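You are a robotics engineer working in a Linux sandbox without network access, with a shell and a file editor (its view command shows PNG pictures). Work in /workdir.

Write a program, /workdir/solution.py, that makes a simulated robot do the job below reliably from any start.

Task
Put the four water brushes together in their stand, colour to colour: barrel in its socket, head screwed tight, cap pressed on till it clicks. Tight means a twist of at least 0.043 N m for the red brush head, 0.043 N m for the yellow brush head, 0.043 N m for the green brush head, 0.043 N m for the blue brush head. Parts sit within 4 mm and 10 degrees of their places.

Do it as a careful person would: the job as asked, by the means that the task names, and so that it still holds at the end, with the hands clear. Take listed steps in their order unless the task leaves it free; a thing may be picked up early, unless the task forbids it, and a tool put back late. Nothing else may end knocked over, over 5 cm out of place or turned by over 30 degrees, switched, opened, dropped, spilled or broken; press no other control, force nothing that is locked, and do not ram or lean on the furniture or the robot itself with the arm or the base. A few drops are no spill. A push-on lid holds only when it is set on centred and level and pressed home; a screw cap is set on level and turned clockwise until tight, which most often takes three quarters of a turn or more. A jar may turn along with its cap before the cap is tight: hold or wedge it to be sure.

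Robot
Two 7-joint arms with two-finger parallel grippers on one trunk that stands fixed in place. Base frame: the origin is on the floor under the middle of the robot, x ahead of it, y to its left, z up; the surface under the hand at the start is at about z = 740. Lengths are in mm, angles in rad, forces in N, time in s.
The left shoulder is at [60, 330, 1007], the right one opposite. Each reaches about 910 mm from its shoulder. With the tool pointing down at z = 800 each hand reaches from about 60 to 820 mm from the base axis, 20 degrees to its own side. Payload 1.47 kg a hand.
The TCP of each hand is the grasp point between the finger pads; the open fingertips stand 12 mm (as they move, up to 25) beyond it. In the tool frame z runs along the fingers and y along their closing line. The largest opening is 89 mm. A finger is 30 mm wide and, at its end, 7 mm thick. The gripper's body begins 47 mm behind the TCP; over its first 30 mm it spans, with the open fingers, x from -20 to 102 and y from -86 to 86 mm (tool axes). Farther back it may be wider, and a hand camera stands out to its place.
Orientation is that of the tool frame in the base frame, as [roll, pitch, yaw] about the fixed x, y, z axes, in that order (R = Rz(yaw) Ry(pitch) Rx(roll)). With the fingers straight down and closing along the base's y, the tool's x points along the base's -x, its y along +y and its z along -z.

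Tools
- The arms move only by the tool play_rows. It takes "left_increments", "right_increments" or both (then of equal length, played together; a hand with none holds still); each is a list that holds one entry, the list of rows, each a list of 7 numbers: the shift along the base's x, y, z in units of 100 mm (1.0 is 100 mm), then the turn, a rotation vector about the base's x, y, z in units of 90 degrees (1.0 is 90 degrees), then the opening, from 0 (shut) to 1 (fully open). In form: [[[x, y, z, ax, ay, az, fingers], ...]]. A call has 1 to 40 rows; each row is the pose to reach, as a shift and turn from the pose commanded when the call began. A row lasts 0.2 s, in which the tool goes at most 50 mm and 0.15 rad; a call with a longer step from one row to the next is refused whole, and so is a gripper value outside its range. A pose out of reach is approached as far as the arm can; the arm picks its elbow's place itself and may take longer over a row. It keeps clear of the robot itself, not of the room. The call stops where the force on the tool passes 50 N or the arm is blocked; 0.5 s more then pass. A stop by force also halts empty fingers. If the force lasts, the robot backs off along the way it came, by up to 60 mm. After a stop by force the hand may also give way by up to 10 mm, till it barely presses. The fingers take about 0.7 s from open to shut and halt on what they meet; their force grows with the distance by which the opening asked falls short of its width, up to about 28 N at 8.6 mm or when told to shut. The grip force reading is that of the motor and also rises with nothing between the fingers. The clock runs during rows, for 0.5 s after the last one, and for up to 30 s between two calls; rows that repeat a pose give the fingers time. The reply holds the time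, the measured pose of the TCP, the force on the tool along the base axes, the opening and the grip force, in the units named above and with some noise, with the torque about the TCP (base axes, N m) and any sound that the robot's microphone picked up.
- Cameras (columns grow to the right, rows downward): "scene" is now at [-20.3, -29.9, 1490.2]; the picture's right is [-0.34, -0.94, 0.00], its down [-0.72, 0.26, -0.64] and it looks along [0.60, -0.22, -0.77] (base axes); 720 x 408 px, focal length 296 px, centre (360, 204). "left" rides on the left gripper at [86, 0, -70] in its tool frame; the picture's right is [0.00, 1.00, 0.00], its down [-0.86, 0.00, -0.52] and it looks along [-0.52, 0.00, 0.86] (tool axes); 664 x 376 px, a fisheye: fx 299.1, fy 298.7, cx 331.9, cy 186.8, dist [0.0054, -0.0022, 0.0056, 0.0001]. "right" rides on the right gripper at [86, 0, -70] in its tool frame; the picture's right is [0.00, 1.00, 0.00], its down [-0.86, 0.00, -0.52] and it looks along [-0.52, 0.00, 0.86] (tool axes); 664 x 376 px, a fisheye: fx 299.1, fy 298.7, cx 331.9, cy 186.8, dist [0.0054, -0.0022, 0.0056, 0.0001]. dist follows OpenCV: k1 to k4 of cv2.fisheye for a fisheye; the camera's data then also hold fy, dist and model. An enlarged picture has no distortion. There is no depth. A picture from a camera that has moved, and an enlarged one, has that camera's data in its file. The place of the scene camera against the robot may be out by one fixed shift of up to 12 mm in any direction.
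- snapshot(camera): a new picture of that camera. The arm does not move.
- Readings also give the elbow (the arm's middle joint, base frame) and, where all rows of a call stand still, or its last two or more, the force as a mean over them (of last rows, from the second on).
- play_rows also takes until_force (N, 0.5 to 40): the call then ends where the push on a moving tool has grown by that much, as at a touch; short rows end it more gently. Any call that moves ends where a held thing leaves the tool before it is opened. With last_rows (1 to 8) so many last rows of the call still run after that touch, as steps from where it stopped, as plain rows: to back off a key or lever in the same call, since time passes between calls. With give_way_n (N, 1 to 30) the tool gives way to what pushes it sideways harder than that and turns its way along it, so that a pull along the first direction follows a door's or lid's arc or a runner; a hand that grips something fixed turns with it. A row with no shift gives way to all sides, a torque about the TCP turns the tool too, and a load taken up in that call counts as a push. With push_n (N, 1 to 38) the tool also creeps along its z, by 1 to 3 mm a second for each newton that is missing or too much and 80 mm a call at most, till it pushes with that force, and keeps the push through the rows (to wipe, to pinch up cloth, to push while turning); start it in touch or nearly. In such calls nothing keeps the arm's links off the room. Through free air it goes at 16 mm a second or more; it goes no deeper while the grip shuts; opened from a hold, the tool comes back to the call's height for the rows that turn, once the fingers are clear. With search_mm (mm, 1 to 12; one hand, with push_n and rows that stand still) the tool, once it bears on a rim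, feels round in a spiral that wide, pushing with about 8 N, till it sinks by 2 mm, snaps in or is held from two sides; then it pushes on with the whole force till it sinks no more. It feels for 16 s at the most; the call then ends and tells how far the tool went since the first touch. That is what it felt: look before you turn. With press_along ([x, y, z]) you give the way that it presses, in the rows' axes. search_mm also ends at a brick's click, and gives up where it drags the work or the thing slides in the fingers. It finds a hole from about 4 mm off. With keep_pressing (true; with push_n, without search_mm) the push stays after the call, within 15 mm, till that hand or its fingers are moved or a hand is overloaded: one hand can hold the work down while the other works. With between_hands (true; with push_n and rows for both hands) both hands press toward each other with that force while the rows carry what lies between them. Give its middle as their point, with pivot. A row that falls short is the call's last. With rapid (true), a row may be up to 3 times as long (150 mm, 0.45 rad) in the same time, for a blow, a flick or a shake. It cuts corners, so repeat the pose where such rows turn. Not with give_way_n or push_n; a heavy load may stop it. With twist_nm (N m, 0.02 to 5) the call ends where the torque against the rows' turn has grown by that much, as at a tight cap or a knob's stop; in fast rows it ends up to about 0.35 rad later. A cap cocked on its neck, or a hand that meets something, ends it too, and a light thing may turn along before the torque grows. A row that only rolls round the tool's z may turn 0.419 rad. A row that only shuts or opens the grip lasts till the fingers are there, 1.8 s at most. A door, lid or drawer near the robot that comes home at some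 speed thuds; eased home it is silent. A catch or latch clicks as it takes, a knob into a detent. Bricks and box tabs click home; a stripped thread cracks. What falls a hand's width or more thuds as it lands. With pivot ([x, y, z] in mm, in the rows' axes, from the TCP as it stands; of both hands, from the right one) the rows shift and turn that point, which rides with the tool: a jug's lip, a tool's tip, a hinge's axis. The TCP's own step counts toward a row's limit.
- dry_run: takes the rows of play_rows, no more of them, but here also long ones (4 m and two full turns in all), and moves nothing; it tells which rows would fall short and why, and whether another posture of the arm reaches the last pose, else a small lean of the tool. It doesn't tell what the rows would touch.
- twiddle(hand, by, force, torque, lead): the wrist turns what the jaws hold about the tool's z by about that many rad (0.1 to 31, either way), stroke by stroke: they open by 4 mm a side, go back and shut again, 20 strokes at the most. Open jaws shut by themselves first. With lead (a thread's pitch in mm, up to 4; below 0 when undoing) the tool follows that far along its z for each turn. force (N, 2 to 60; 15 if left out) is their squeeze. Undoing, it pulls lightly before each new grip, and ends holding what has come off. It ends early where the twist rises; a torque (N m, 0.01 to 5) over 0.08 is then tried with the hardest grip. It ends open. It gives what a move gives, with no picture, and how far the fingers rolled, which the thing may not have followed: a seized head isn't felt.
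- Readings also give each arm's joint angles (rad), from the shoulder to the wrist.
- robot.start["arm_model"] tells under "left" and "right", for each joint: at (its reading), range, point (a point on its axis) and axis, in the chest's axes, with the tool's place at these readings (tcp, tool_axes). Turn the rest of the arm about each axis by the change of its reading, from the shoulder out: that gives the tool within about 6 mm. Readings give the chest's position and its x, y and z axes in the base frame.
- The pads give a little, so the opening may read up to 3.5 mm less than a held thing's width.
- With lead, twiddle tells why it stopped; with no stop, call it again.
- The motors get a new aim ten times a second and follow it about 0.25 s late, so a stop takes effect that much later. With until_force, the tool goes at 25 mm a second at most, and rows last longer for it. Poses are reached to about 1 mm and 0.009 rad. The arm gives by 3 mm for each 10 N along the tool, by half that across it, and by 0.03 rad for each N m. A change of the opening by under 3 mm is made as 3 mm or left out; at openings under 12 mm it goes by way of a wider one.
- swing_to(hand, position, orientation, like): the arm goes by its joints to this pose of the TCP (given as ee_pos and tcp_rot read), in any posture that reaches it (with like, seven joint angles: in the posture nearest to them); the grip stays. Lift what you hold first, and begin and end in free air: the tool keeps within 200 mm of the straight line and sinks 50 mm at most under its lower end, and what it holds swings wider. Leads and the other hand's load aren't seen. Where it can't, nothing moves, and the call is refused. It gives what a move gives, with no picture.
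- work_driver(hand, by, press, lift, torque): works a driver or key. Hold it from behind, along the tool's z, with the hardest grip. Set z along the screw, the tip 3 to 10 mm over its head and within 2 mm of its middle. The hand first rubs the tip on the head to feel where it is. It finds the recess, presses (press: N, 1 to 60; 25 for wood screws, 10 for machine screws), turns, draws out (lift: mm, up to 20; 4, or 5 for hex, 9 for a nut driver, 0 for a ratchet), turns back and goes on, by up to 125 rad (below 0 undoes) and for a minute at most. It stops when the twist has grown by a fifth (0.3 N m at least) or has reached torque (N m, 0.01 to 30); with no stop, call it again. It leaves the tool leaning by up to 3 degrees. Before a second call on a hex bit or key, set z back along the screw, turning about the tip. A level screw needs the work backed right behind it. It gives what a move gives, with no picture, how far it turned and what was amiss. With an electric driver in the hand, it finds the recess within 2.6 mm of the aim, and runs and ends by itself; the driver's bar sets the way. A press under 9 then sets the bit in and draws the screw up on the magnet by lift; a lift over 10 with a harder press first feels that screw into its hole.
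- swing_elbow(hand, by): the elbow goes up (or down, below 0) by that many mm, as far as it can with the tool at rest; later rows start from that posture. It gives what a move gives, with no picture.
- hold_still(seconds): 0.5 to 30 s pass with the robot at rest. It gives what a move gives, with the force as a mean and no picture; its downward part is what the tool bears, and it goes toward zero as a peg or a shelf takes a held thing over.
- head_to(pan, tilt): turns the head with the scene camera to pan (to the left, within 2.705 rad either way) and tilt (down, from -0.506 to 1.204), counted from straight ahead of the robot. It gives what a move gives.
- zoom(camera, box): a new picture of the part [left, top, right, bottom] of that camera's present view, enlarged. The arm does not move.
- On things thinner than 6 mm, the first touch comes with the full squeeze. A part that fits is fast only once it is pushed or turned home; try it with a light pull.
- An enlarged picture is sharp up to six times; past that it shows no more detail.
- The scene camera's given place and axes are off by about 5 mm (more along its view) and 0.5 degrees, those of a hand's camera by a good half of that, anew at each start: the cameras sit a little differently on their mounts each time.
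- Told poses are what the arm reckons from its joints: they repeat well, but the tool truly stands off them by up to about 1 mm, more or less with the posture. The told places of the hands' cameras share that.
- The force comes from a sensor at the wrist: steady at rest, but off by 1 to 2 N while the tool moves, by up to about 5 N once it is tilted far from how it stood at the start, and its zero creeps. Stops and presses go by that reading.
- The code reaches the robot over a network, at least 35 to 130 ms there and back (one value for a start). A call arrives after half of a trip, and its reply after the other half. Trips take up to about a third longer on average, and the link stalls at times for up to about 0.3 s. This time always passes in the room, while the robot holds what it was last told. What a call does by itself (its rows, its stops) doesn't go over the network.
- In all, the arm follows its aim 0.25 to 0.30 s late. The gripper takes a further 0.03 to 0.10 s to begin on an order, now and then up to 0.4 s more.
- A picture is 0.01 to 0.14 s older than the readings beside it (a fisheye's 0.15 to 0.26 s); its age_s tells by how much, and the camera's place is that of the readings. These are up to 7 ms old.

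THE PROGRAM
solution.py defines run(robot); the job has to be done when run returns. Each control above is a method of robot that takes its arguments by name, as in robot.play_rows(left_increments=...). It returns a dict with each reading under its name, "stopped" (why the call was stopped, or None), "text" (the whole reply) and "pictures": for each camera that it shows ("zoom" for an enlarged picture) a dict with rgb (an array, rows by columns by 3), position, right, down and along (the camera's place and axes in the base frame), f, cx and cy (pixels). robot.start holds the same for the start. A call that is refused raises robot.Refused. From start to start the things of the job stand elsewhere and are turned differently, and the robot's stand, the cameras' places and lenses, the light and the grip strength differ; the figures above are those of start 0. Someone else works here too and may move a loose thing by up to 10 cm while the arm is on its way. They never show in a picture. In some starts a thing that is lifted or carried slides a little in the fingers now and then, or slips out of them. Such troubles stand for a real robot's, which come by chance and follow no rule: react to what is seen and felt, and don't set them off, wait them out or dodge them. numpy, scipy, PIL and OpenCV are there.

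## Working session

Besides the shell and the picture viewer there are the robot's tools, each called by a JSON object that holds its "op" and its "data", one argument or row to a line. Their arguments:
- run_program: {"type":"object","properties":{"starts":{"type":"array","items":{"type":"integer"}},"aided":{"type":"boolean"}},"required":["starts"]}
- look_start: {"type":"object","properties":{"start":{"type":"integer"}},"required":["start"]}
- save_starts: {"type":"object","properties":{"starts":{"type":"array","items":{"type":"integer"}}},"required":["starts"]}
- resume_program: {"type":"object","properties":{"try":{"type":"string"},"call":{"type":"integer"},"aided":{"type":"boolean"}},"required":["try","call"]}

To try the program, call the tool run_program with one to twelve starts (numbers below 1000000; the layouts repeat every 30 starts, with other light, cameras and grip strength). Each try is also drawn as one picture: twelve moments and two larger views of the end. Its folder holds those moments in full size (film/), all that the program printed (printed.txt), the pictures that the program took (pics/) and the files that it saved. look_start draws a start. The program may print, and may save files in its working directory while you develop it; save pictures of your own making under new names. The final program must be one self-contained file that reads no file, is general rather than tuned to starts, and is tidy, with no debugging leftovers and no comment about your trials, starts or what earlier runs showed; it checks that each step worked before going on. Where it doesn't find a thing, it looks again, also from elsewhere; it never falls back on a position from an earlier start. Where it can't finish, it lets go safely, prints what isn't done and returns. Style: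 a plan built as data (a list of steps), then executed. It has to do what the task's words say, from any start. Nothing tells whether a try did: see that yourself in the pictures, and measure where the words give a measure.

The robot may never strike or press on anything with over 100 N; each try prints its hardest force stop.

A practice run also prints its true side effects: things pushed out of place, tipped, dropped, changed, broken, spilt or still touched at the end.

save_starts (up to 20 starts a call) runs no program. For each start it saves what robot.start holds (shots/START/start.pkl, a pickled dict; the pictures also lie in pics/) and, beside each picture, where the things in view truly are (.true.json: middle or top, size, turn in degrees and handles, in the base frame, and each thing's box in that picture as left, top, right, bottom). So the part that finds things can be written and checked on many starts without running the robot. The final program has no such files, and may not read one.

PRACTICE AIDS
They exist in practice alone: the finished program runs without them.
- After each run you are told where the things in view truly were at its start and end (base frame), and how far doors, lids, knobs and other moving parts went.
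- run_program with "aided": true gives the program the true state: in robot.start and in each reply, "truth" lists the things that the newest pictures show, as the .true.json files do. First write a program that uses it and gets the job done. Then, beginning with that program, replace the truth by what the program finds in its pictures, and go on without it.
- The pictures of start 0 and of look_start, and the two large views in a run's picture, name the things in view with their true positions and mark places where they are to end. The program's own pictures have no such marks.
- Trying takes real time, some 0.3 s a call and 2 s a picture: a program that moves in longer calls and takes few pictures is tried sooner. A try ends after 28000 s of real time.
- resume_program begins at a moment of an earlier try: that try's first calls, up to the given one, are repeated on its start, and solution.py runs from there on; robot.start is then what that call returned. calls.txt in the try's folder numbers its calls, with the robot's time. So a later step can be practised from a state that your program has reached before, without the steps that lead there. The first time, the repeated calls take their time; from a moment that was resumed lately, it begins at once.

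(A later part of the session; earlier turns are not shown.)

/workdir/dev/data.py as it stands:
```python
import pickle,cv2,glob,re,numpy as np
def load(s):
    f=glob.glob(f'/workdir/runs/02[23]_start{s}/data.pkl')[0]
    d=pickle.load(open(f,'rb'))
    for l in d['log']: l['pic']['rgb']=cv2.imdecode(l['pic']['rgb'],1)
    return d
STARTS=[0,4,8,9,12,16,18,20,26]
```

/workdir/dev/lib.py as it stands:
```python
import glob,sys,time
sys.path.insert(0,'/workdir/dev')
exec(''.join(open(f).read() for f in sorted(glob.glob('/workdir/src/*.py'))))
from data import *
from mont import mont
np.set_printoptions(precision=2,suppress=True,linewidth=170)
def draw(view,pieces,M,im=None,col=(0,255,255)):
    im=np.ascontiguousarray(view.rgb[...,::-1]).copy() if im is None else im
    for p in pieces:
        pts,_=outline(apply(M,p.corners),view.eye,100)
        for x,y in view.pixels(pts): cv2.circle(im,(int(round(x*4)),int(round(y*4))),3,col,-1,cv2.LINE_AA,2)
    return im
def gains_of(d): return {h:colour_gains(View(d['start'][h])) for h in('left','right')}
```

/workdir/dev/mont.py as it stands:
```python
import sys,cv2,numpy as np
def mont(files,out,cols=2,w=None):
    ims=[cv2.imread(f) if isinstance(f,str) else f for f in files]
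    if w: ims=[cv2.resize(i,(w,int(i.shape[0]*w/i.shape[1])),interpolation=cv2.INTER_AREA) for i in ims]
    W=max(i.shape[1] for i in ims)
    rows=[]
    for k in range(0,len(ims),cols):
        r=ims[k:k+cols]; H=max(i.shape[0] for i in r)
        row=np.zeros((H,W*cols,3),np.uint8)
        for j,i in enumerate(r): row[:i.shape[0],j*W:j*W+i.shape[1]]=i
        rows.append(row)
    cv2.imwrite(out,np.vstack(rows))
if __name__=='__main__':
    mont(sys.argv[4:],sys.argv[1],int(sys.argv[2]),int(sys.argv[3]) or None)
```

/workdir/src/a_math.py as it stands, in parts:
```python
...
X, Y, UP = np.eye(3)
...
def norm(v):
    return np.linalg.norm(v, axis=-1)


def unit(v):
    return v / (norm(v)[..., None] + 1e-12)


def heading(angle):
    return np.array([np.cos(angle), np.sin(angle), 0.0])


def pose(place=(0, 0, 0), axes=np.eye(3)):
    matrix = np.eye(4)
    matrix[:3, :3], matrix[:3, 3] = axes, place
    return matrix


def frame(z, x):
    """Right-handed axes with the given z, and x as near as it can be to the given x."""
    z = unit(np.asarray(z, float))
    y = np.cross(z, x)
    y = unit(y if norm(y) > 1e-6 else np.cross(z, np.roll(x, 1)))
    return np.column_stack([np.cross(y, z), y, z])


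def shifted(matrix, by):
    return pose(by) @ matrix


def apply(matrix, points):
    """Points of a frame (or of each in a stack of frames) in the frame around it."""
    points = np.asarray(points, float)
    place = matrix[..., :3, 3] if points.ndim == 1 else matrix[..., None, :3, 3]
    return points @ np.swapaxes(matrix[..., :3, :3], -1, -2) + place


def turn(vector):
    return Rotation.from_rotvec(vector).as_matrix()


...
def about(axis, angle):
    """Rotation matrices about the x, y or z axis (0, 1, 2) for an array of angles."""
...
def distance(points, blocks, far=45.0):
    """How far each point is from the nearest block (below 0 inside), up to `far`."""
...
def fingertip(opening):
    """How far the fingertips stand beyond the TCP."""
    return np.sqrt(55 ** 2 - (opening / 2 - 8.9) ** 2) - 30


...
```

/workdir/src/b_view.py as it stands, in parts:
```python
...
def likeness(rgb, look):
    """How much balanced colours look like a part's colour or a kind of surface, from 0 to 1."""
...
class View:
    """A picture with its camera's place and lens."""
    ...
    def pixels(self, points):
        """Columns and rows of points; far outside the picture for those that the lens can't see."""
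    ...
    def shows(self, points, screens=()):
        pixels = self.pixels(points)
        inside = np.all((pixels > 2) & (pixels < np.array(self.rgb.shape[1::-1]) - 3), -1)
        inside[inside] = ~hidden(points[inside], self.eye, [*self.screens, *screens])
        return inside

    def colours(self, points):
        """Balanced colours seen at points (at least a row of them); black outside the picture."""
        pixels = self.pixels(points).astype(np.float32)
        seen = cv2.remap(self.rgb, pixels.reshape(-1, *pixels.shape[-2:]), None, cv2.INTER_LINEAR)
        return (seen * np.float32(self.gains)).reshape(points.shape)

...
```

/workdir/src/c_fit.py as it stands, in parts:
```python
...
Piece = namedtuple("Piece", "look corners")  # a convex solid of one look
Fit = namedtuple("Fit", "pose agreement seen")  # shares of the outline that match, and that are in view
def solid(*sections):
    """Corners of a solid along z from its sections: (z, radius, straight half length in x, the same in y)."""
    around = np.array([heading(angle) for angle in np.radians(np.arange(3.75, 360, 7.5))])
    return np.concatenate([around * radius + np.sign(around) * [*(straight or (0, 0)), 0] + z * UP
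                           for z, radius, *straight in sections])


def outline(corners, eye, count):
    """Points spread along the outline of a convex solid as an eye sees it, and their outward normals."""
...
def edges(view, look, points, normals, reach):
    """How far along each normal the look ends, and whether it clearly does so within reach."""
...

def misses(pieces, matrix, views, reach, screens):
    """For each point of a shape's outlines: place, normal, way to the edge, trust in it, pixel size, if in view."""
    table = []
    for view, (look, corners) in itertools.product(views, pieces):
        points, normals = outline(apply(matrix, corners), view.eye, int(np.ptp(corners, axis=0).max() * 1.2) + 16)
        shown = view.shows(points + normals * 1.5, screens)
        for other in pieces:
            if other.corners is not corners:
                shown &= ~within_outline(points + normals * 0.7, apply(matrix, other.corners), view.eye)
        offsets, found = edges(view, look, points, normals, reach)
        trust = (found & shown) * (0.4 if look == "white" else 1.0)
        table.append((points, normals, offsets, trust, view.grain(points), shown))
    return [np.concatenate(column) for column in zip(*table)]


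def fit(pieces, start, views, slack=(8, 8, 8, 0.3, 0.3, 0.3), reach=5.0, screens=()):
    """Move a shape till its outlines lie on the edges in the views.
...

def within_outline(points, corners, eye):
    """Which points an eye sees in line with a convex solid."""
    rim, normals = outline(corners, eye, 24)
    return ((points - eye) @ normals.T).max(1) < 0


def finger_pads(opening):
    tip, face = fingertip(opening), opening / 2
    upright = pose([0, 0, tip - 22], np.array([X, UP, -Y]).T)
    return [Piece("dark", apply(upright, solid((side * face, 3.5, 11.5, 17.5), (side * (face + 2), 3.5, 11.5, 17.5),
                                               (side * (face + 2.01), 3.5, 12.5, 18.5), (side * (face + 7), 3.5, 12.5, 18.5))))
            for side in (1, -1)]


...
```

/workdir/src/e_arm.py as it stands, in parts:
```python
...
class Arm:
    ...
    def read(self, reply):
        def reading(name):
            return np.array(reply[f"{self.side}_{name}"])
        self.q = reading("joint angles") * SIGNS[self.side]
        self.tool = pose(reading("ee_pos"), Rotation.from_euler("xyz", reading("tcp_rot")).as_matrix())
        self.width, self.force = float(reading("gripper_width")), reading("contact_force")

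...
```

View /workdir/pics/m1.png

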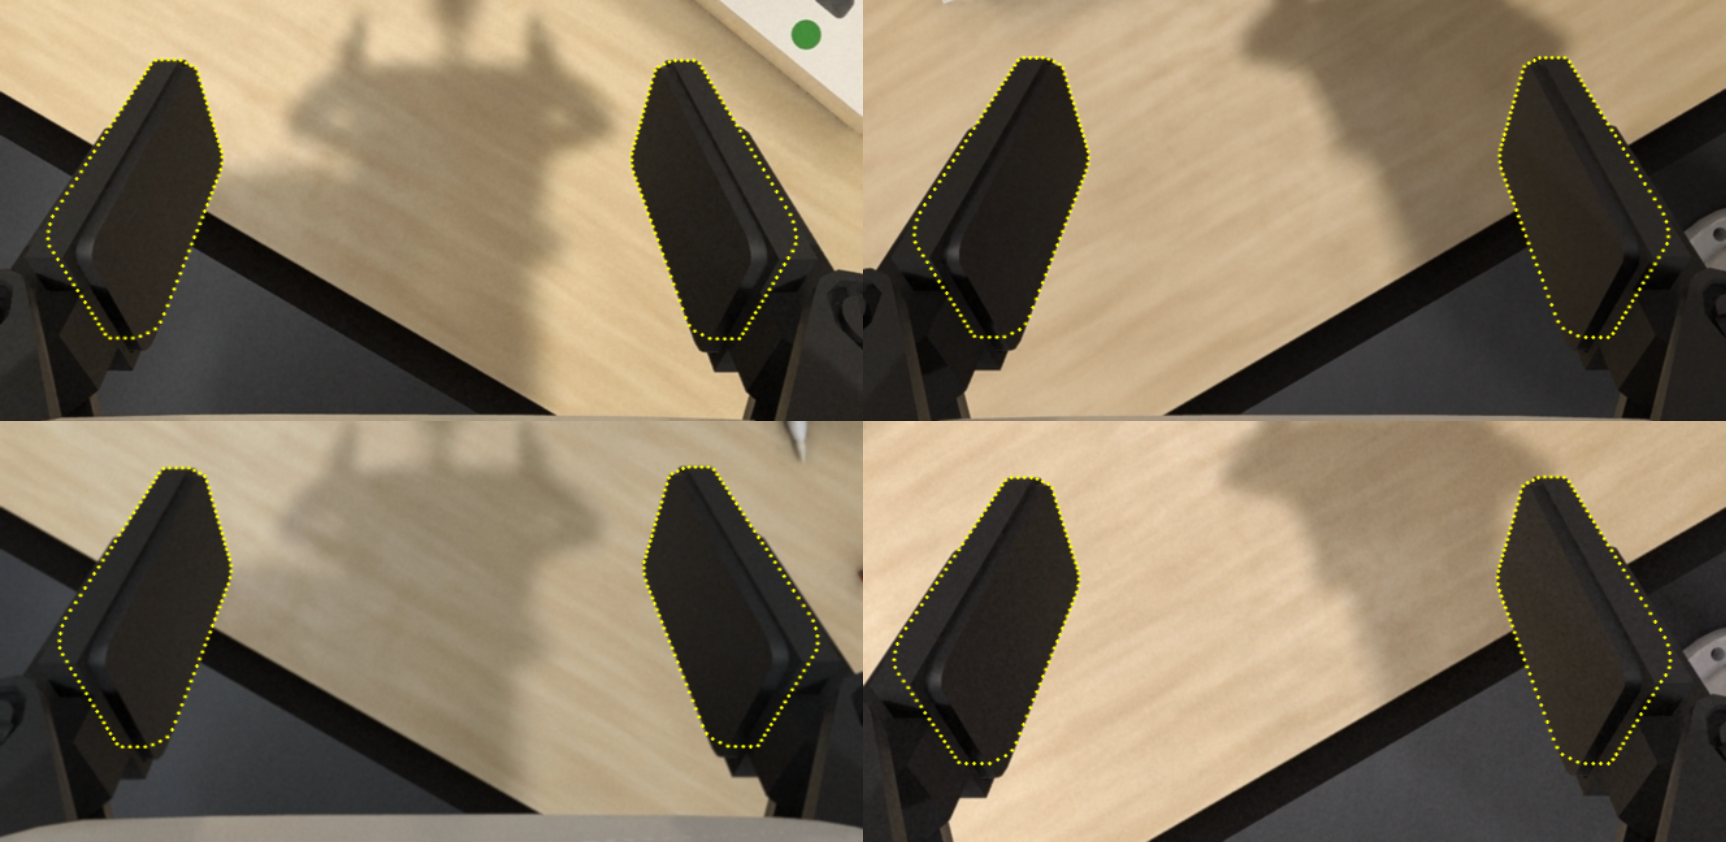

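```bash
cd /workdir; python3 - <<'EOF'
p='src/c_fit.py'; s=open(p).read()
a=s.index('def finger_pads(')
s=s[:a]+'''def finger_pieces(opening):
    """The ends of both fingers in the tool frame: a pad on a slightly larger plate."""
    flat = pose([0, 0, fingertip(opening) - 18], frame(-Y, X))
    layers = (0, 11.5, 13.9), (2.5, 12.4, 14.6), (6.8, 12.4, 14.6)
    return [Piece("dark", apply(flat, solid(*((side * (opening / 2 + out), 3.4, x, y) for out, x, y in layers))))
            for side in (1, -1)]


class Vote:
    """How far several views agree that each cell of a box has a given look."""

    def __init__(self, views, low, high, step, screens=()):
        self.low, self.step = np.array(low, float), step
        self.cells = np.stack(np.meshgrid(*(np.arange(a, b + 0.1, step) for a, b in zip(low, high)), indexing="ij"), -1)
        layers = self.cells.reshape(len(self.cells), -1, 3)
        self.shown = np.array([view.shows(layers, screens) for view in views])
        self.colours = [view.colours(layers)[shown] for view, shown in zip(views, self.shown)]
        self.votes = {}

    def of(self, look):
        if look not in self.votes:
            each = np.zeros(self.shown.shape, np.float32)
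            each[self.shown] = likeness(np.concatenate(self.colours), look)
            self.votes[look] = (each.sum(0) / np.maximum(self.shown.sum(0), 1.25)).reshape(self.cells.shape[:-1])
        return self.votes[look]

    def at(self, look, points):
        index = np.clip(np.round((points - self.low) / self.step).astype(int), 0, np.array(self.cells.shape[:-1]) - 1)
        return self.of(look)[tuple(np.moveaxis(index, -1, 0))]


# --------------------------------------------------------------------- parts

Kind = namedtuple("Kind", "body white slices")  # sections of the coloured and white solids; (z, radius) of balls
KINDS = {
    "barrel": Kind([(0, 3, 4.5, 1.5), (4, 5.5, 4.5, 1.5), (92, 5.5, 4.5, 1.5), (96, 4.2, 4.5, 1.5)],
                   [(96, 4.3), (103, 4.3)], []),
    "head": Kind([(0, 8.3), (1.5, 8.6), (14.5, 8.6), (16, 8.3)], [(16, 5), (24, 5), (34, 2.7)], []),
    "cap": Kind([(0, 7.7), (42.3, 7.7), (44.5, 5.5)], [], [])}


class Part:
    """A barrel, head or cap.  Its z runs from the end that goes down in the finished brush."""

    def __init__(self, colour, kind):
        self.colour, self.kind = colour, kind
        body, white, _ = KINDS[kind]
        self.pieces = [Piece(look, solid(*sections)) for look, sections in ((colour, body), ("white", white)) if sections]
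        self.length = body[-1][0]  # of the coloured body
        self.pose = None

    def __str__(self):
        return f"{self.colour} {self.kind}"

    def guesses(self, vote, screens):
        """The likeliest few poses in which the part fills the cells of its colour."""
        centres = vote.cells[vote.of(self.colour) > 0.6]
        if len(centres):
            centres = centres[distance(centres, screens) > 2][::1 + len(centres) // 2500]
        ways = [heading(angle) * np.cos(rise) + UP * np.sin(rise) for rise in np.radians([0, 20, -20, 45, -45, 85, -85])
                for angle in np.linspace(0, 2 * np.pi, int(36 * np.cos(rise) ** 3) + 1, endpoint=False)]
        axes = np.array([frame(way, np.cross(way, UP)) for way in ways])

        def mean(look, points):
            return vote.at(look, centres[:, None, None] + (points - UP * self.length / 2) @ np.swapaxes(axes, 1, 2)).mean(-1)

        ring = np.array([X, Y, -X, -Y]) * 4.5
        score = mean(self.colour, np.concatenate([ring + UP * z for z in np.linspace(3, self.length - 3, 5)]))
        score -= 0.5 * mean(self.colour, np.outer([-9, -5, self.length + 5, self.length + 9], UP))
        if len(self.pieces) > 1:
            score += 0.4 * mean("white", np.outer(np.linspace(self.length + 3, self.pieces[1].corners[-1, 2] - 3, 3), UP))
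        score -= 0.15 * np.abs(axes[:, 2, 2])
        while score.size and score.max() > 0.45:
            centre, way = np.unravel_index(np.argmax(score), score.shape)
            yield pose(centres[centre], axes[way]) @ pose(-UP * self.length / 2)
            score[np.ix_(norm(centres - centres[centre]) < 12, axes[:, :, 2] @ axes[way, :, 2] > 0.7)] = 0

    def search(self, views, vote, screens):
        """The best fit of the part among the guesses, either way round; None if nothing fits."""
        fits = []
        for guess in itertools.islice(self.guesses(vote, screens), 4):
            middle = pose(UP * self.length / 2)
            for start in (guess, guess @ middle @ pose(axes=about(0, np.pi)) @ np.linalg.inv(middle)):
                fits.append(fit(self.pieces, start, views, (6, 6, 6, 0.3, 0.3, 0.01), 5.0, screens))
        self.fits = fits
        return max(fits, key=lambda found: found.agreement * found.seen ** 0.3, default=None)
'''
open(p,'w').write(s)
EOF
cat > dev/t_part.py <<'EOF'
from lib import *
def calib(d,g):
    off={}
    for l in d['log']:
        if l['tag']=='fingers':
            v=View(l['pic'],g[l['side']]); f=fit(finger_pieces(l['width']),l['tool'],[v],(4,4,4,.002,.002,.002),5)
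            off[l['side']]=(l['tool'][:3,3]-f.pose[:3,3])@v.axes
    return off
LEN=dict(barrel=103,head=49,cap=44.5)
if __name__=='__main__':
  R=[];ims=[]
  for s in STARTS:
    d=load(s); g=gains_of(d); off=calib(d,g)
    for name in dict.fromkeys(l['tag'] for l in d['log'] if 'brush' in l['tag']):
        L=[l for l in d['log'] if l['tag']==name]; side=L[0]['side']
        V=[View(l['pic'],g[side],off[side]) for l in L]; c=np.array(d['truth'][name]['centre'])
        P=Part(name.split()[0],name.split()[2]); t=time.time()
        vote=Vote(V,[c[0]-64,c[1]-64,742],[c[0]+64,c[1]+64,790],2.5)
        f=P.search(V,vote,[])
        if f is None: print(s,name,'NONE'); continue
        e=apply(f.pose,UP*LEN[P.kind]/2)-c
        rev=max([x.agreement for x in P.fits if x.pose[:3,2]@f.pose[:3,2]<0.5]+[0])
        R.append((s,name,side,e,f,V,P))
        if norm(e)>1.8 or f.agreement<0.7 or f.agreement-rev<0.06:
            print(s,side,name,len(V),e,'ag %.2f rev %.2f seen %.2f tilt %.0f/%d t %.1f'%(f.agreement,rev,f.seen,np.degrees(np.arccos(f.pose[2,2])),d['truth'][name]['tilt'],time.time()-t))
            ims+=[draw(v,P.pieces,f.pose) for v in V]
    for h in off:
        E=[r[3] for r in R if r[0]==s and r[2]==h]
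        if E: print('  ',s,h,len(E),'mean',np.mean(E,0),'sd',np.std(E,0),'off',off[h])
  E=np.array([r[3] for r in R]); print(np.median(E,0),E.std(0),np.mean([r[4].agreement for r in R]))
  if ims: mont(ims[:24],'/workdir/pics/m1.png',6,280)
  import pickle; pickle.dump([(r[0],r[1],r[4].pose) for r in R],open('/workdir/dev/fits.pkl','wb'))
EOF
cd dev; time python3 t_part.py
```

```text
0 right green brush barrel 2 [-0.39 -0.11 -0.59] ag 0.67 rev 0.61 seen 0.90 tilt 90/90 t 0.5
0 right yellow brush head 2 [0.5  1.04 0.49] ag 0.65 rev 0.40 seen 0.77 tilt 103/103 t 0.2
0 right red brush head 2 [ 1.17  0.96 -1.  ] ag 0.43 rev 0.22 seen 0.78 tilt 88/93 t 0.2
0 right yellow brush cap 2 [ 1.01  0.74 -0.92] ag 0.65 rev 0.65 seen 1.00 tilt 78/90 t 0.2
0 right green brush cap 2 [ 1.15  1.45 -1.54] ag 0.61 rev 0.52 seen 1.00 tilt 90/90 t 0.2
0 right green brush head 2 [ 1.94  0.97 -2.19] ag 0.75 rev 0.35 seen 0.77 tilt 75/75 t 0.2
0 right red brush cap 2 [ 0.73 -0.28 -0.55] ag 0.42 rev 0.40 seen 1.00 tilt 90/90 t 0.1
0 right blue brush cap 2 [ 0.25  1.19 -2.19] ag 0.52 rev 0.49 seen 1.00 tilt 80/90 t 0.2
   0 right 9 mean [ 0.75  0.68 -1.06] sd [0.63 0.57 0.8 ] off [ 1.13 -1.49  2.56]
4 left yellow brush cap 2 [ 0.81 -0.83  1.19] ag 0.53 rev 0.51 seen 1.00 tilt 87/90 t 0.1
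4 right green brush barrel 2 [-0.07  0.22 -1.79] ag 0.73 rev 0.65 seen 0.90 tilt 90/90 t 0.5
4 right red brush cap 2 [ 0.19 -0.54 -1.45] ag 0.48 rev 0.45 seen 1.00 tilt 91/90 t 0.1
4 right red brush head 2 [ 0.16 -0.46 -0.91] ag 0.60 rev 0.29 seen 0.82 tilt 94/93 t 0.2
4 right green brush cap 2 [ 0.64 -0.42 -2.61] ag 0.49 rev 0.47 seen 1.00 tilt 90/90 t 0.1
4 right green brush head 2 [ 0.86 -0.96 -0.51] ag 0.63 rev 0.31 seen 0.79 tilt 102/103 t 0.2
4 right blue brush cap 2 [ 1.11 -0.25 -1.41] ag 0.52 rev 0.52 seen 1.00 tilt 90/90 t 0.1
   4 left 1 mean [ 0.81 -0.83  1.19] sd [0. 0. 0.] off [-0.83  1.17  4.84]
   4 right 8 mean [ 0.51 -0.28 -1.32] sd [0.41 0.37 0.65] off [2.17 0.41 4.56]
8 left blue brush head 2 [ 0.78  0.5  -1.1 ] ag 0.49 rev 0.28 seen 0.78 tilt 93/103 t 0.2
8 right green brush cap 2 [-2.16 -1.59  0.24] ag 0.45 rev 0.45 seen 1.00 tilt 99/90 t 0.2
8 right yellow brush head 2 [-1.77 -1.53 -1.63] ag 0.46 rev 0.29 seen 0.79 tilt 95/103 t 0.2
8 right yellow brush cap 2 [-2.43 -1.71 -2.2 ] ag 0.49 rev 0.47 seen 1.00 tilt 89/90 t 0.1
8 right green brush head 2 [-2.51 -1.36 -0.6 ] ag 0.57 rev 0.36 seen 0.79 tilt 89/93 t 0.2
8 right green brush barrel 2 [-2.1  -0.28 -4.16] ag 0.67 rev 0.60 seen 0.90 tilt 91/90 t 0.4
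8 right red brush cap 2 [-1.86 -0.42 -4.22] ag 0.47 rev 0.46 seen 1.00 tilt 77/77 t 0.2
8 right blue brush cap 2 [-1.79 -1.18 -5.19] ag 0.50 rev 0.44 seen 1.00 tilt 96/90 t 0.1
8 right red brush head 2 [-1.57  0.53 -5.43] ag 0.62 rev 0.37 seen 0.79 tilt 95/93 t 0.2
   8 left 1 mean [ 0.78  0.5  -1.1 ] sd [0. 0. 0.] off [ 0.63 -2.28  8.78]
   8 right 8 mean [-2.02 -0.94 -2.9 ] sd [0.31 0.75 2.01] off [-1.04 -0.31  0.79]
9 left blue brush head 2 [-0.2   1.59  0.18] ag 0.69 rev 0.37 seen 0.79 tilt 94/93 t 0.2
9 left red brush head 2 [-0.26  1.91  2.53] ag 0.65 rev 0.33 seen 0.81 tilt 91/93 t 0.2
9 right blue brush cap 2 [-1.44 -1.16 -2.47] ag 0.51 rev 0.49 seen 1.00 tilt 86/90 t 0.1
9 right green brush barrel 2 [ 1.02  0.34 -5.16] ag 0.79 rev 0.71 seen 0.89 tilt 90/90 t 0.4
9 right green brush cap 2 [-1.1   0.7  -1.62] ag 0.51 rev 0.49 seen 1.00 tilt 90/90 t 0.2
9 right yellow brush cap 2 [ 0.14  0.42 -1.99] ag 0.75 rev 0.70 seen 1.00 tilt 108/109 t 0.2
9 right green brush head 2 [-0.72  0.25 -1.68] ag 0.70 rev 0.42 seen 0.77 tilt 118/118 t 0.2
9 right red brush cap 2 [-0.94 -1.15 -1.04] ag 0.45 rev 0.44 seen 1.00 tilt 90/90 t 0.2
9 right yellow brush head 2 [ 0.07  1.   -2.78] ag 0.55 rev 0.29 seen 0.81 tilt 99/103 t 0.2
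   9 left 2 mean [-0.23  1.75  1.36] sd [0.03 0.16 1.18] off [-1.49  0.28  3.71]
   9 right 7 mean [-0.43  0.06 -2.39] sd [0.8  0.8  1.25] off [ 0.53  2.34 -5.28]
12 left red brush head 2 [-0.97 -0.05  2.29] ag 0.52 rev 0.26 seen 0.77 tilt 118/118 t 0.2
12 right red brush cap 2 [-0.42 -0.16  0.22] ag 0.44 rev 0.40 seen 1.00 tilt 70/90 t 0.2
12 right green brush barrel 2 [-0.53 -0.02 -3.26] ag 0.74 rev 0.63 seen 0.90 tilt 90/90 t 0.5
12 right green brush cap 2 [ 0.16 -0.61 -0.64] ag 0.52 rev 0.52 seen 1.00 tilt 80/90 t 0.2
12 right yellow brush cap 2 [ 0.34  0.41 -0.11] ag 0.69 rev 0.66 seen 1.00 tilt 111/110 t 0.2
12 right blue brush cap 2 [ 0.59 -0.67 -1.03] ag 0.48 rev 0.44 seen 1.00 tilt 89/90 t 0.2
   12 left 1 mean [-0.97 -0.05  2.29] sd [0. 0. 0.] off [-1.26  3.67 -1.02]
   12 right 8 mean [ 0.14 -0.35 -1.  ] sd [0.38 0.46 0.98] off [-0.61  4.56  0.56]
16 right green brush head 2 [-1.74 -0.72 -1.95] ag 0.75 rev 0.32 seen 0.80 tilt 92/93 t 0.2
16 right green brush barrel 2 [-1.06 -0.71 -1.4 ] ag 0.62 rev 0.53 seen 0.90 tilt 90/90 t 0.4
16 right blue brush head 2 [-0.94 -0.71 -2.52] ag 0.75 rev 0.37 seen 0.80 tilt 103/103 t 0.2
16 right red brush cap 2 [-2.03 -0.6  -4.23] ag 0.46 rev 0.44 seen 1.00 tilt 88/90 t 0.2
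16 right yellow brush head 2 [-0.99 -0.65 -2.28] ag 0.71 rev 0.35 seen 0.79 tilt 103/103 t 0.2
16 right yellow brush cap 2 [-4.25 -0.3  -7.52] ag 0.59 rev 0.55 seen 1.00 tilt 91/90 t 0.2
16 right green brush cap 2 [-1.22  0.19 -0.45] ag 0.50 rev 0.49 seen 1.00 tilt 79/90 t 0.3
16 right blue brush cap 2 [-4.07 -1.59  3.39] ag 0.43 rev 0.42 seen 1.00 tilt 90/90 t 0.2
16 right red brush head 2 [-0.82  0.56 -4.35] ag 0.65 rev 0.31 seen 0.79 tilt 87/87 t 0.2
   16 right 9 mean [-1.9  -0.5  -2.37] sd [1.26 0.58 2.83] off [ 0.71  4.07 -1.61]
18 right green brush barrel 2 [-0.5  -1.01 -1.79] ag 0.55 rev 0.47 seen 0.90 tilt 90/90 t 0.4
18 right blue brush cap 1 [  2.74  -1.27 -14.01] ag 0.90 rev 0.78 seen 1.00 tilt 98/90 t 0.2
18 right blue brush head 2 [-0.6   1.7  -5.51] ag 0.44 rev 0.26 seen 0.79 tilt 102/103 t 0.2
18 right yellow brush head 2 [ 0.36 -1.12 -0.79] ag 0.66 rev 0.33 seen 0.81 tilt 92/93 t 0.2
18 right green brush cap 2 [-0.61 -0.03 -0.07] ag 0.47 rev 0.42 seen 1.00 tilt 91/90 t 0.1
18 right red brush cap 2 [ 0.89 -0.31 -3.37] ag 0.44 rev 0.40 seen 1.00 tilt 76/76 t 0.1
18 right red brush head 2 [-0.53 -1.03  0.09] ag 0.54 rev 0.31 seen 0.77 tilt 110/93 t 0.2
18 right yellow brush cap 2 [-1.28 -1.57 -0.58] ag 0.52 rev 0.51 seen 1.00 tilt 90/90 t 0.2
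   18 right 9 mean [ 0.03 -0.44 -3.01] sd [1.12 1.01 4.24] off [-1.64  1.15 -4.26]
20 left red brush head 2 [-0.16  1.14  1.09] ag 0.60 rev 0.31 seen 0.82 tilt 92/93 t 0.2
20 right green brush cap 2 [-0.68 -0.32  0.21] ag 0.48 rev 0.46 seen 1.00 tilt 90/90 t 0.2
20 right green brush head 2 [ 0.05 -0.94  1.43] ag 0.64 rev 0.38 seen 0.79 tilt 93/93 t 0.2
20 right green brush barrel 2 [-0.02  0.   -1.12] ag 0.65 rev 0.57 seen 0.90 tilt 90/90 t 0.4
20 right yellow brush cap 2 [-1.48 -1.01 -0.97] ag 0.63 rev 0.60 seen 1.00 tilt 105/74 t 0.2
20 right red brush cap 2 [-0.12  0.62 -1.23] ag 0.44 rev 0.44 seen 1.00 tilt 91/90 t 0.1
20 right blue brush head 2 [-0.88  0.51  0.95] ag 0.68 rev 0.45 seen 0.75 tilt 116/118 t 0.5
20 right yellow brush head 2 [-1.52 -1.25  3.14] ag 0.75 rev 0.43 seen 0.80 tilt 86/85 t 0.2
20 right blue brush cap 2 [1.66 0.32 1.44] ag 0.48 rev 0.45 seen 1.00 tilt 103/77 t 0.2
   20 left 1 mean [-0.16  1.14  1.09] sd [0. 0. 0.] off [-3.23 -1.2   4.62]
   20 right 8 mean [-0.37 -0.26  0.48] sd [0.96 0.69 1.45] off [-1.87 -2.1   2.41]
26 right green brush barrel 2 [ 0.47  0.05 -0.58] ag 0.66 rev 0.58 seen 0.91 tilt 90/90 t 0.4
26 right red brush head 2 [-0.68  0.05 -1.67] ag 0.68 rev 0.32 seen 0.82 tilt 92/93 t 0.2
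26 right green brush cap 1 [  2.76  -2.31 -11.53] ag 0.92 rev 0.87 seen 1.00 tilt 91/90 t 0.2
26 right green brush head 2 [ 0.4  -1.33 -0.39] ag 0.61 rev 0.41 seen 0.79 tilt 110/103 t 0.2
26 right yellow brush cap 2 [ 0.28 -1.63 -3.12] ag 0.67 rev 0.62 seen 1.00 tilt 91/90 t 0.2
26 right blue brush cap 2 [-0.84  0.37 -1.02] ag 0.43 rev 0.42 seen 1.00 tilt 76/90 t 0.2
26 right red brush cap 2 [ 0.76  0.22 -2.24] ag 0.49 rev 0.42 seen 1.00 tilt 90/90 t 0.1
   26 left 1 mean [-0.39 -0.75  0.72] sd [0. 0. 0.] off [-2.3   1.55  5.87]
   26 right 8 mean [ 0.39 -0.61 -2.63] sd [1.04 0.94 3.48] off [ 1.47 -1.12 -1.93]
[-0.16 -0.28 -1.08] [1.24 0.88 2.61] 0.6023884692291609
real	0m18.332s
user	0m16.146s
sys	0m2.469s
```

```bash
cd /workdir; python3 - <<'EOF'
p='src/c_fit.py'; s=open(p).read()
a=s.index('def misses('); b=s.index('def within_outline')
s=s[:a]+'''def misses(pieces, matrix, view, reach, screens):
    """For each point of a shape's outlines: its place and normal, the way to the edge, the trust in that, if it shows."""
    table = []
    for look, corners in pieces:
        points, normals = outline(apply(matrix, corners), view.eye, int(np.ptp(corners, axis=0).max() * 1.2) + 16)
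        shown = view.shows(points + normals * 1.5, screens)
        for other in pieces:
            if other.corners is not corners:
                shown &= ~within_outline(points + normals * 0.7, apply(matrix, other.corners), view.eye)
        offsets, found = edges(view, look, points, normals, reach)
        table.append((points, normals, offsets, (found & shown) * (0.4 if look == "white" else 1.0), shown))
    return [np.concatenate(column) for column in zip(*table)]


def fit(pieces, start, views, slack, reach=5.0, screens=(), doubt=0.7):
    """Move a shape till its outlines lie on the edges in the views.

    `slack` tells how far it may shift along, and turn about, the axes that it starts with;
    `doubt` how far the view of it may be shifted in each picture.
    """
    matrix, axes = start, start[:3, :3]
    pivot = np.concatenate([piece.corners for piece in pieces]).mean(0)
    stiffness = 1 / np.square([*slack, *[doubt] * (2 * len(views))])
    moved = np.zeros(len(stiffness))
    for reach in np.maximum(reach * np.array([1, 0.8, 0.5, 0.3, 0.2, 0.1]), 0.9):
        middle, table = apply(matrix, pivot), []
        for index, view in enumerate(views):
            sideways, own = frame(middle - view.eye, X)[:, :2], slice(6 + 2 * index, 8 + 2 * index)
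            seen_at = shifted(matrix, sideways @ moved[own])
            points, normals, offsets, trust, shown = misses(pieces, seen_at, view, reach, screens)
            rates = np.zeros((len(points), len(moved)))
            rates[:, :3], rates[:, 3:6] = normals @ axes, np.cross(points - middle, normals) @ axes
            rates[:, own] = normals @ sideways
            table.append((rates, offsets, trust, shown, view.grain(points)))
        rates, offsets, trust, shown, grain = map(np.concatenate, zip(*table))
        left = offsets
        for spread in np.maximum(reach * np.array([[1], [0.5], [0.3], [0.2]]), 0.6 * grain):
            weighted = rates.T * trust / (1 + (left / spread) ** 2) ** 2 / (0.5 + grain) ** 2
            change = np.linalg.solve(weighted @ rates + np.diag(stiffness), weighted @ offsets - stiffness * moved)
            left = offsets - rates @ change
        moved += change
        matrix = pose(middle + axes @ change[:3], turn(axes @ change[3:6])) @ pose(-middle) @ matrix
    matched = np.sum((trust > 0) * np.exp(-(left / (0.3 + grain)) ** 2))
    return Fit(matrix, matched / max(shown.sum(), 20), shown.mean())


'''+s[b:]
open(p,'w').write(s)
EOF
cd dev; sed -i 's/(4,4,4,.002,.002,.002),5)/(4,4,4,.002,.002,.002),5,doubt=0.01)/' t_part.py
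cat > t_ov.py <<'EOF'
from t_part import *
ims=[]
for s,names in((4,['red brush cap','yellow brush cap','blue brush head','green brush barrel']),(26,['blue brush cap','yellow brush head'])):
    d=load(s); g=gains_of(d); off=calib(d,g)
    for name in names:
        l=[l for l in d['log'] if l['tag']==name][1]; side=l['side']
        V=[View(l['pic'],g[side],off[side])]; c=np.array(d['truth'][name]['centre'])
        P=Part(name.split()[0],name.split()[2])
        VV=[View(l['pic'],g[side],off[side]) for l in d['log'] if l['tag']==name]
        vote=Vote(VV,[c[0]-64,c[1]-64,742],[c[0]+64,c[1]+64,790],2.5)
        f=P.search(VV,vote,[]); print(name,apply(f.pose,UP*LEN[P.kind]/2)-c,f.agreement)
        A=frame(c-V[0].eye,X); 
        f2=fit(P.pieces,f.pose,V,(.3,.3,.3,.02,.02,.01),2,doubt=3)
        f2=fit(P.pieces,f.pose,V,(3,3,3,.01,.01,.01),2,doubt=.01) if 0 else f2
        # overlay with free sideways shift
        best=fit(P.pieces,f.pose,V,(1,1,1,.02,.02,.01),2,doubt=.01)
        im=draw(V[0],P.pieces,best.pose); x,y=V[0].pixels(c).astype(int); h=300 if 'barrel' in name else 190
        ims.append(cv2.resize(im[max(0,y-h):y+h,max(0,x-h):x+h],(560,560)))
mont(ims,'/workdir/pics/m1.png',3)
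EOF
python3 t_ov.py
```

```text
red brush cap [-0.08 -0.38 -2.14] 0.49854043980871443
yellow brush cap [ 0.87 -0.83  0.02] 0.5811903359041652
blue brush head [ 0.96 -0.07 -1.22] 0.7198437417268684
green brush barrel [-0.13  0.25 -3.21] 0.7571469142608042
blue brush cap [-0.56  0.41 -1.2 ] 0.4949164054575527
yellow brush head [ 0.02 -0.32 -0.27] 0.8107088401374616
```

View /workdir/pics/m1.png

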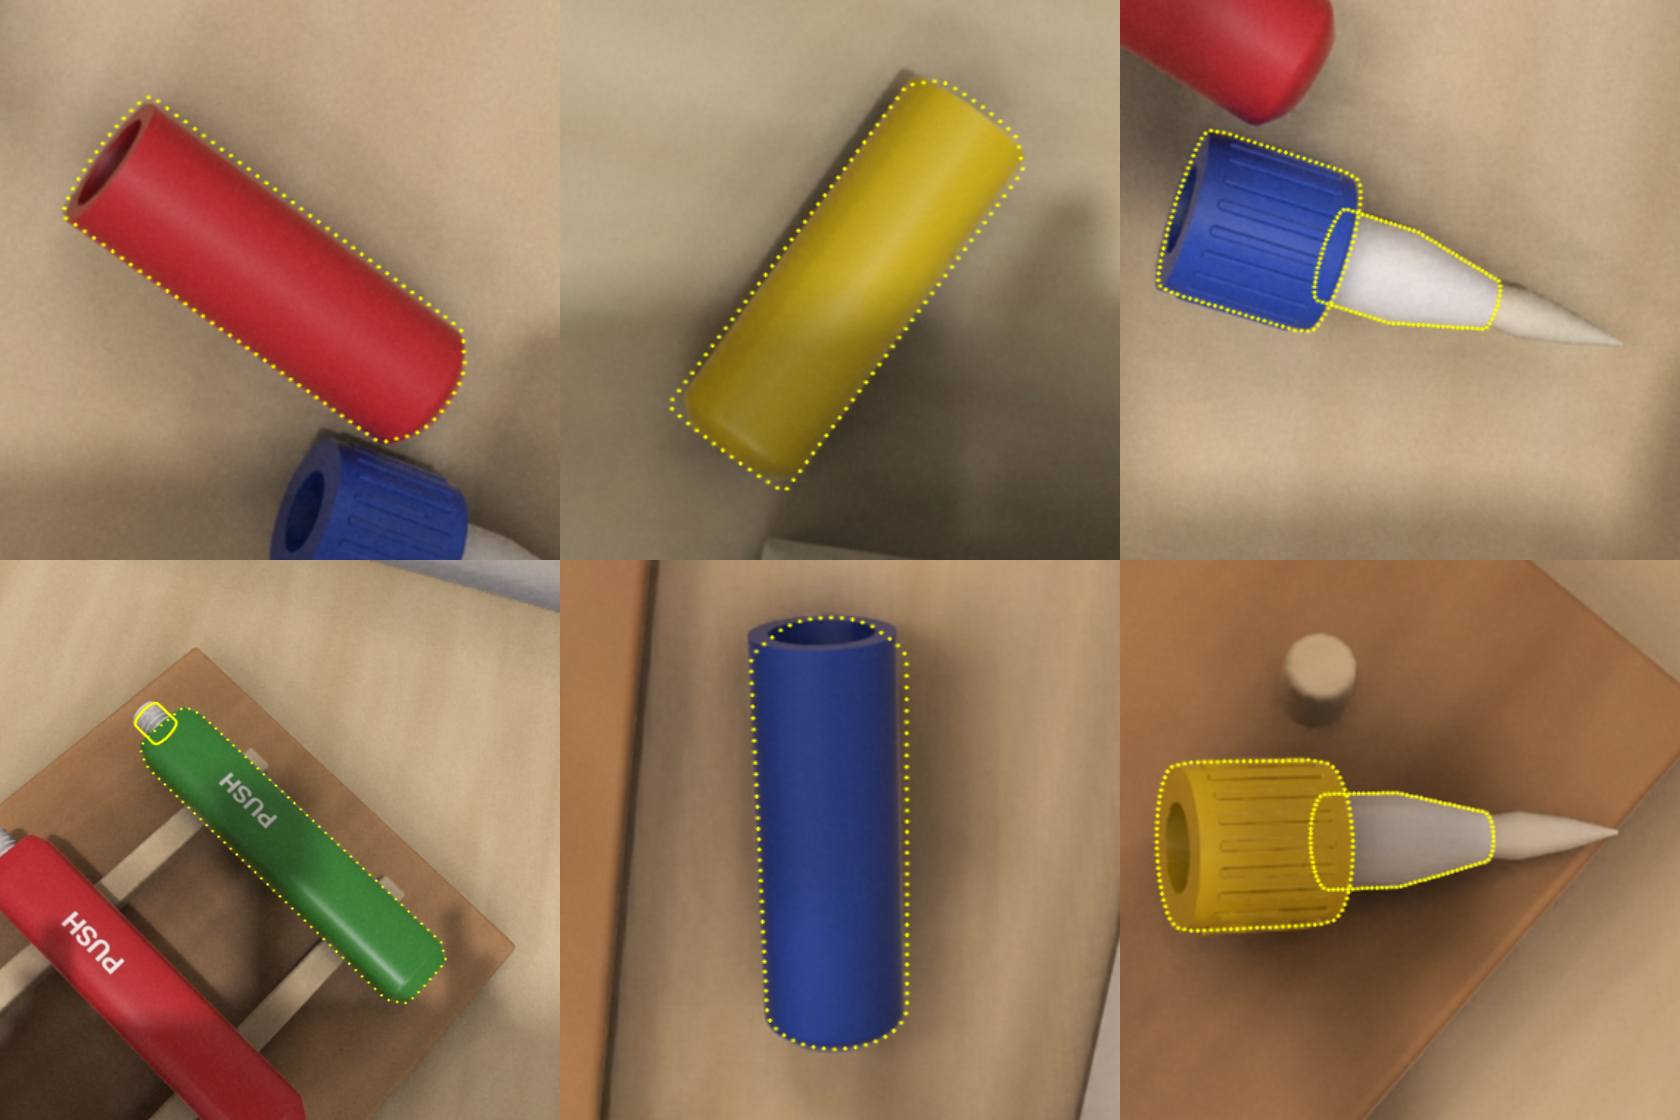

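```bash
cd /workdir/dev; cat > t_shape.py <<'EOF'
from t_part import *
import pickle
from scipy.optimize import minimize
kind=sys.argv[1]
F={(s,n):M for s,n,M in pickle.load(open('fits.pkl','rb'))}
D=[]
for s in STARTS:
    d=load(s); g=gains_of(d); off=calib(d,g)
    for name in dict.fromkeys(l['tag'] for l in d['log'] if kind in l['tag']):
        L=[l for l in d['log'] if l['tag']==name]; side=L[0]['side']
        if len(L)==2: D.append([s,name,[View(l['pic'],g[side],off[side]) for l in L],F[s,name],np.array(d['truth'][name]['centre'])])
    del d
def shape(p,c):
    if kind=='cap': r,L,a,b=p; return [Piece(c,solid((0,r),(L-a,r),(L,r-b)))]
    if kind=='head': r,r2,L,a,b,fr,fl=p; return [Piece(c,solid((0,r),(2,r2),(L-a,r2),(L,r2-b))),Piece('white',solid((L,fr),(24,fr),(fl,2.7)))]
    hx,hy,r,L,a,b,a2,b2,nr,nl=p
    return [Piece(c,solid((0,r-b,hx-r,hy-r),(a,r,hx-r,hy-r),(L-a2,r,hx-r,hy-r),(L,r-b2,hx-r,hy-r))),Piece('white',solid((L,nr),(nl,nr)))]
p=np.array(dict(cap=[7.35,44,2.2,2.2],head=[8.3,8.5,16,1.5,0.8,5,34],barrel=[10,7,5.5,96,4,2.5,4,1.3,4.3,103])[kind],float)
SL=(6,6,6,.3,.3,.01)
def refit(p,flip=False):
    for e in D:
        P=shape(p,e[1].split()[0]); S=[e[3]]
        if flip: S.append(e[3]@pose(UP*LEN[kind],about(0,np.pi)))
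        e[3]=max((fit(P,M,e[2],SL,3) for M in S),key=lambda f:f.agreement).pose
def ev(p):
    A=[]
    for s,n,V,M,c in D:
        P=shape(p,n.split()[0])
        rows=[]
        for v in V:
            pts,nn,off,tr,sh=misses(P,M,v,1.2,())
            # free sideways shift per view
            J=np.column_stack([nn@frame(c-v.eye,X)[:,:2],np.cross(pts-c,nn)@unit(c-v.eye)/20]); left=off
            for sp in(1,.5,.3):
                w=tr/(1+(left/sp)**2)**2; left=off-J@np.linalg.solve((J.T*w)@J+1e-3*np.eye(3),(J.T*w)@off)
            A.append(np.sum(tr*np.exp(-(left/.25)**2))/max(sh.sum(),1))
    return -np.mean(A)
for it in range(3):
    refit(p,kind=='cap')
    E=np.array([apply(e[3],UP*LEN[kind]/2)-e[4] for e in D]); print(kind,it,p,ev(p),'err',np.median(E,0),E.std(0),flush=True)
    r=minimize(ev,p,method='Nelder-Mead',options=dict(maxfev=35*len(p),initial_simplex=np.r_[[p],p-np.eye(len(p))*0.3])); p=r.x
print(p,r.fun)
EOF
(python3 t_shape.py cap; python3 t_shape.py barrel) > /tmp/a.txt & python3 t_shape.py head; wait; cat /tmp/a.txt
```

```text
head 0 [ 8.3  8.5 16.   1.5  0.8  5.  34. ] -0.3939371656602262 err [-0.17 -0.18 -0.68] [0.89 0.82 1.5 ]
head 1 [ 8.25  8.78 15.8   1.53  0.73  4.92 33.97] -0.5022804619666393 err [-0.2  -0.15 -0.82] [0.89 0.81 1.42]
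head 2 [ 8.27  8.79 15.74  1.61  0.59  4.95 33.82] -0.5059056925215348 err [-0.2  -0.15 -0.94] [0.89 0.81 1.39]
[ 8.31  8.79 15.72  1.58  0.56  4.94 33.78] -0.5076248681166434
cap 0 [ 7.35 44.    2.2   2.2 ] -0.6843042115700553 err [-0.13 -0.24 -1.18] [1.18 0.81 1.95]
cap 1 [ 7.28 43.85  1.93  2.59] -0.7291999594126961 err [-0.28 -0.23 -0.84] [1.16 0.8  1.85]
cap 2 [ 7.26 43.72  1.86  2.61] -0.7363828887802217 err [-0.3  -0.21 -0.54] [0.92 0.96 1.73]
[ 7.26 43.59  1.87  2.44] -0.7418687037207675
barrel 0 [ 10.    7.    5.5  96.    4.    2.5   4.    1.3   4.3 103. ] -0.5484995734238672 err [-0.27 -0.14 -3.41] [0.84 0.43 1.27]
barrel 1 [  9.95   6.66   5.9   96.06   4.04   2.53   3.96   1.49   3.94 102.71] -0.683611827190873 err [-0.28 -0.12 -2.9 ] [0.77 0.41 1.07]
barrel 2 [  9.88   6.79   5.96  95.89   4.09   2.51   3.93   1.53   3.85 102.61] -0.6977733936541464 err [-0.22 -0.06 -2.56] [0.75 0.42 1.04]
[  9.86   6.76   6.    95.79   4.07   2.55   3.86   1.61   3.81 102.53] -0.713267974838222
```

```bash
cd /workdir/dev; cat > t_rail.py <<'EOF'
from t_part import *
import pickle
F={(s,n):M for s,n,M in pickle.load(open('fits.pkl','rb'))}
ims=[]
for s in (4,12,20,26):
    d=load(s); g=gains_of(d); off=calib(d,g); n='green brush barrel'
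    V=[View(l['pic'],g[l['side']],off[l['side']]) for l in d['log'] if l['tag']==n]
    M=F[s,n]; c=apply(M,UP*51.5); a=unit(M[:3,2]*[1,1,0]); b=np.cross(UP,a)
    print(s,d['truth'][n]['centre'],c,d['truth']['barrel board'],[unit(v.eye-c)@np.array([a,b,UP]).T for v in V])
    def ortho(v,z,A,B):
        P=c*[1,1,0]+UP*z+A[:,None,None]*a+B[None,:,None]*b
        return v.colours(P)
    for name,A,B in(('text',np.arange(10,42,.25),np.arange(-5,5,.25)),('neck',np.arange(46,56,.25),np.arange(-8,8,.25)),('rail',np.arange(-40,40,.25),np.r_[np.arange(-36,-16,.25),np.arange(16,36,.25)])):
        zs=np.arange(742,778,.5); cc=[]
        for z in zs:
            I=[np.log(ortho(v,z,A,B)+10) for v in V]; I=[(i[...,2]-i[...,0]*(name!='text')).ravel() for i in I]
            cc.append(np.corrcoef(I)[0,1])
        print('   ',name,zs[np.argmax(cc)],round(max(cc),2))
    for v in V: ims.append(np.clip(ortho(v,755,np.arange(-70,70,.3),np.arange(-50,50,.3))[...,::-1]*1.1,0,255).astype(np.uint8))
mont(ims,'/workdir/pics/m1.png',4)
EOF
python3 t_rail.py
```

```text
4 [395.0, -524.0, 764.0] [ 394.93 -523.78  762.21] {'name': 'barrel board', 'centre': [434.0, -456.0, 748.0], 'size': [220.0, 130.0, 17.0], 'yaw': -121.0, 'tilt': 0, 'foot_top_z': [740.0, 757.0]} [array([-0.12, -0.32,  0.94]), array([-0.13,  0.31,  0.94])]
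    text 769.5 0.9
    neck 763.0 0.97
    rail 747.5 0.43
12 [567.0, -495.0, 764.0] [ 566.47 -495.02  760.74] {'name': 'barrel board', 'centre': [577.0, -417.0, 748.0], 'size': [220.0, 130.0, 17.0], 'yaw': -99.0, 'tilt': 0, 'foot_top_z': [740.0, 757.0]} [array([-0.08,  0.33,  0.94]), array([-0.33, -0.09,  0.94])]
    text 767.5 0.81
    neck 761.0 0.88
    rail 749.0 0.69
20 [478.0, -408.0, 764.0] [ 477.98 -408.    762.88] {'name': 'barrel board', 'centre': [473.0, -331.0, 748.0], 'size': [220.0, 130.0, 17.0], 'yaw': -87.0, 'tilt': 0, 'foot_top_z': [740.0, 757.0]} [array([-0.18, -0.3 ,  0.94]), array([-0.03,  0.33,  0.94])]
    text 770.5 0.9
    neck 763.5 0.94
    rail 750.5 0.42
26 [398.0, -296.0, 764.0] [ 398.47 -295.95  763.42] {'name': 'barrel board', 'centre': [428.0, -224.0, 748.0], 'size': [220.0, 130.0, 17.0], 'yaw': -113.0, 'tilt': 0, 'foot_top_z': [740.0, 757.0]} [array([ 0.05, -0.35,  0.94]), array([-0.26,  0.21,  0.94])]
    text 770.5 0.8
    neck 764.0 0.9
    rail 745.0 0.55
```

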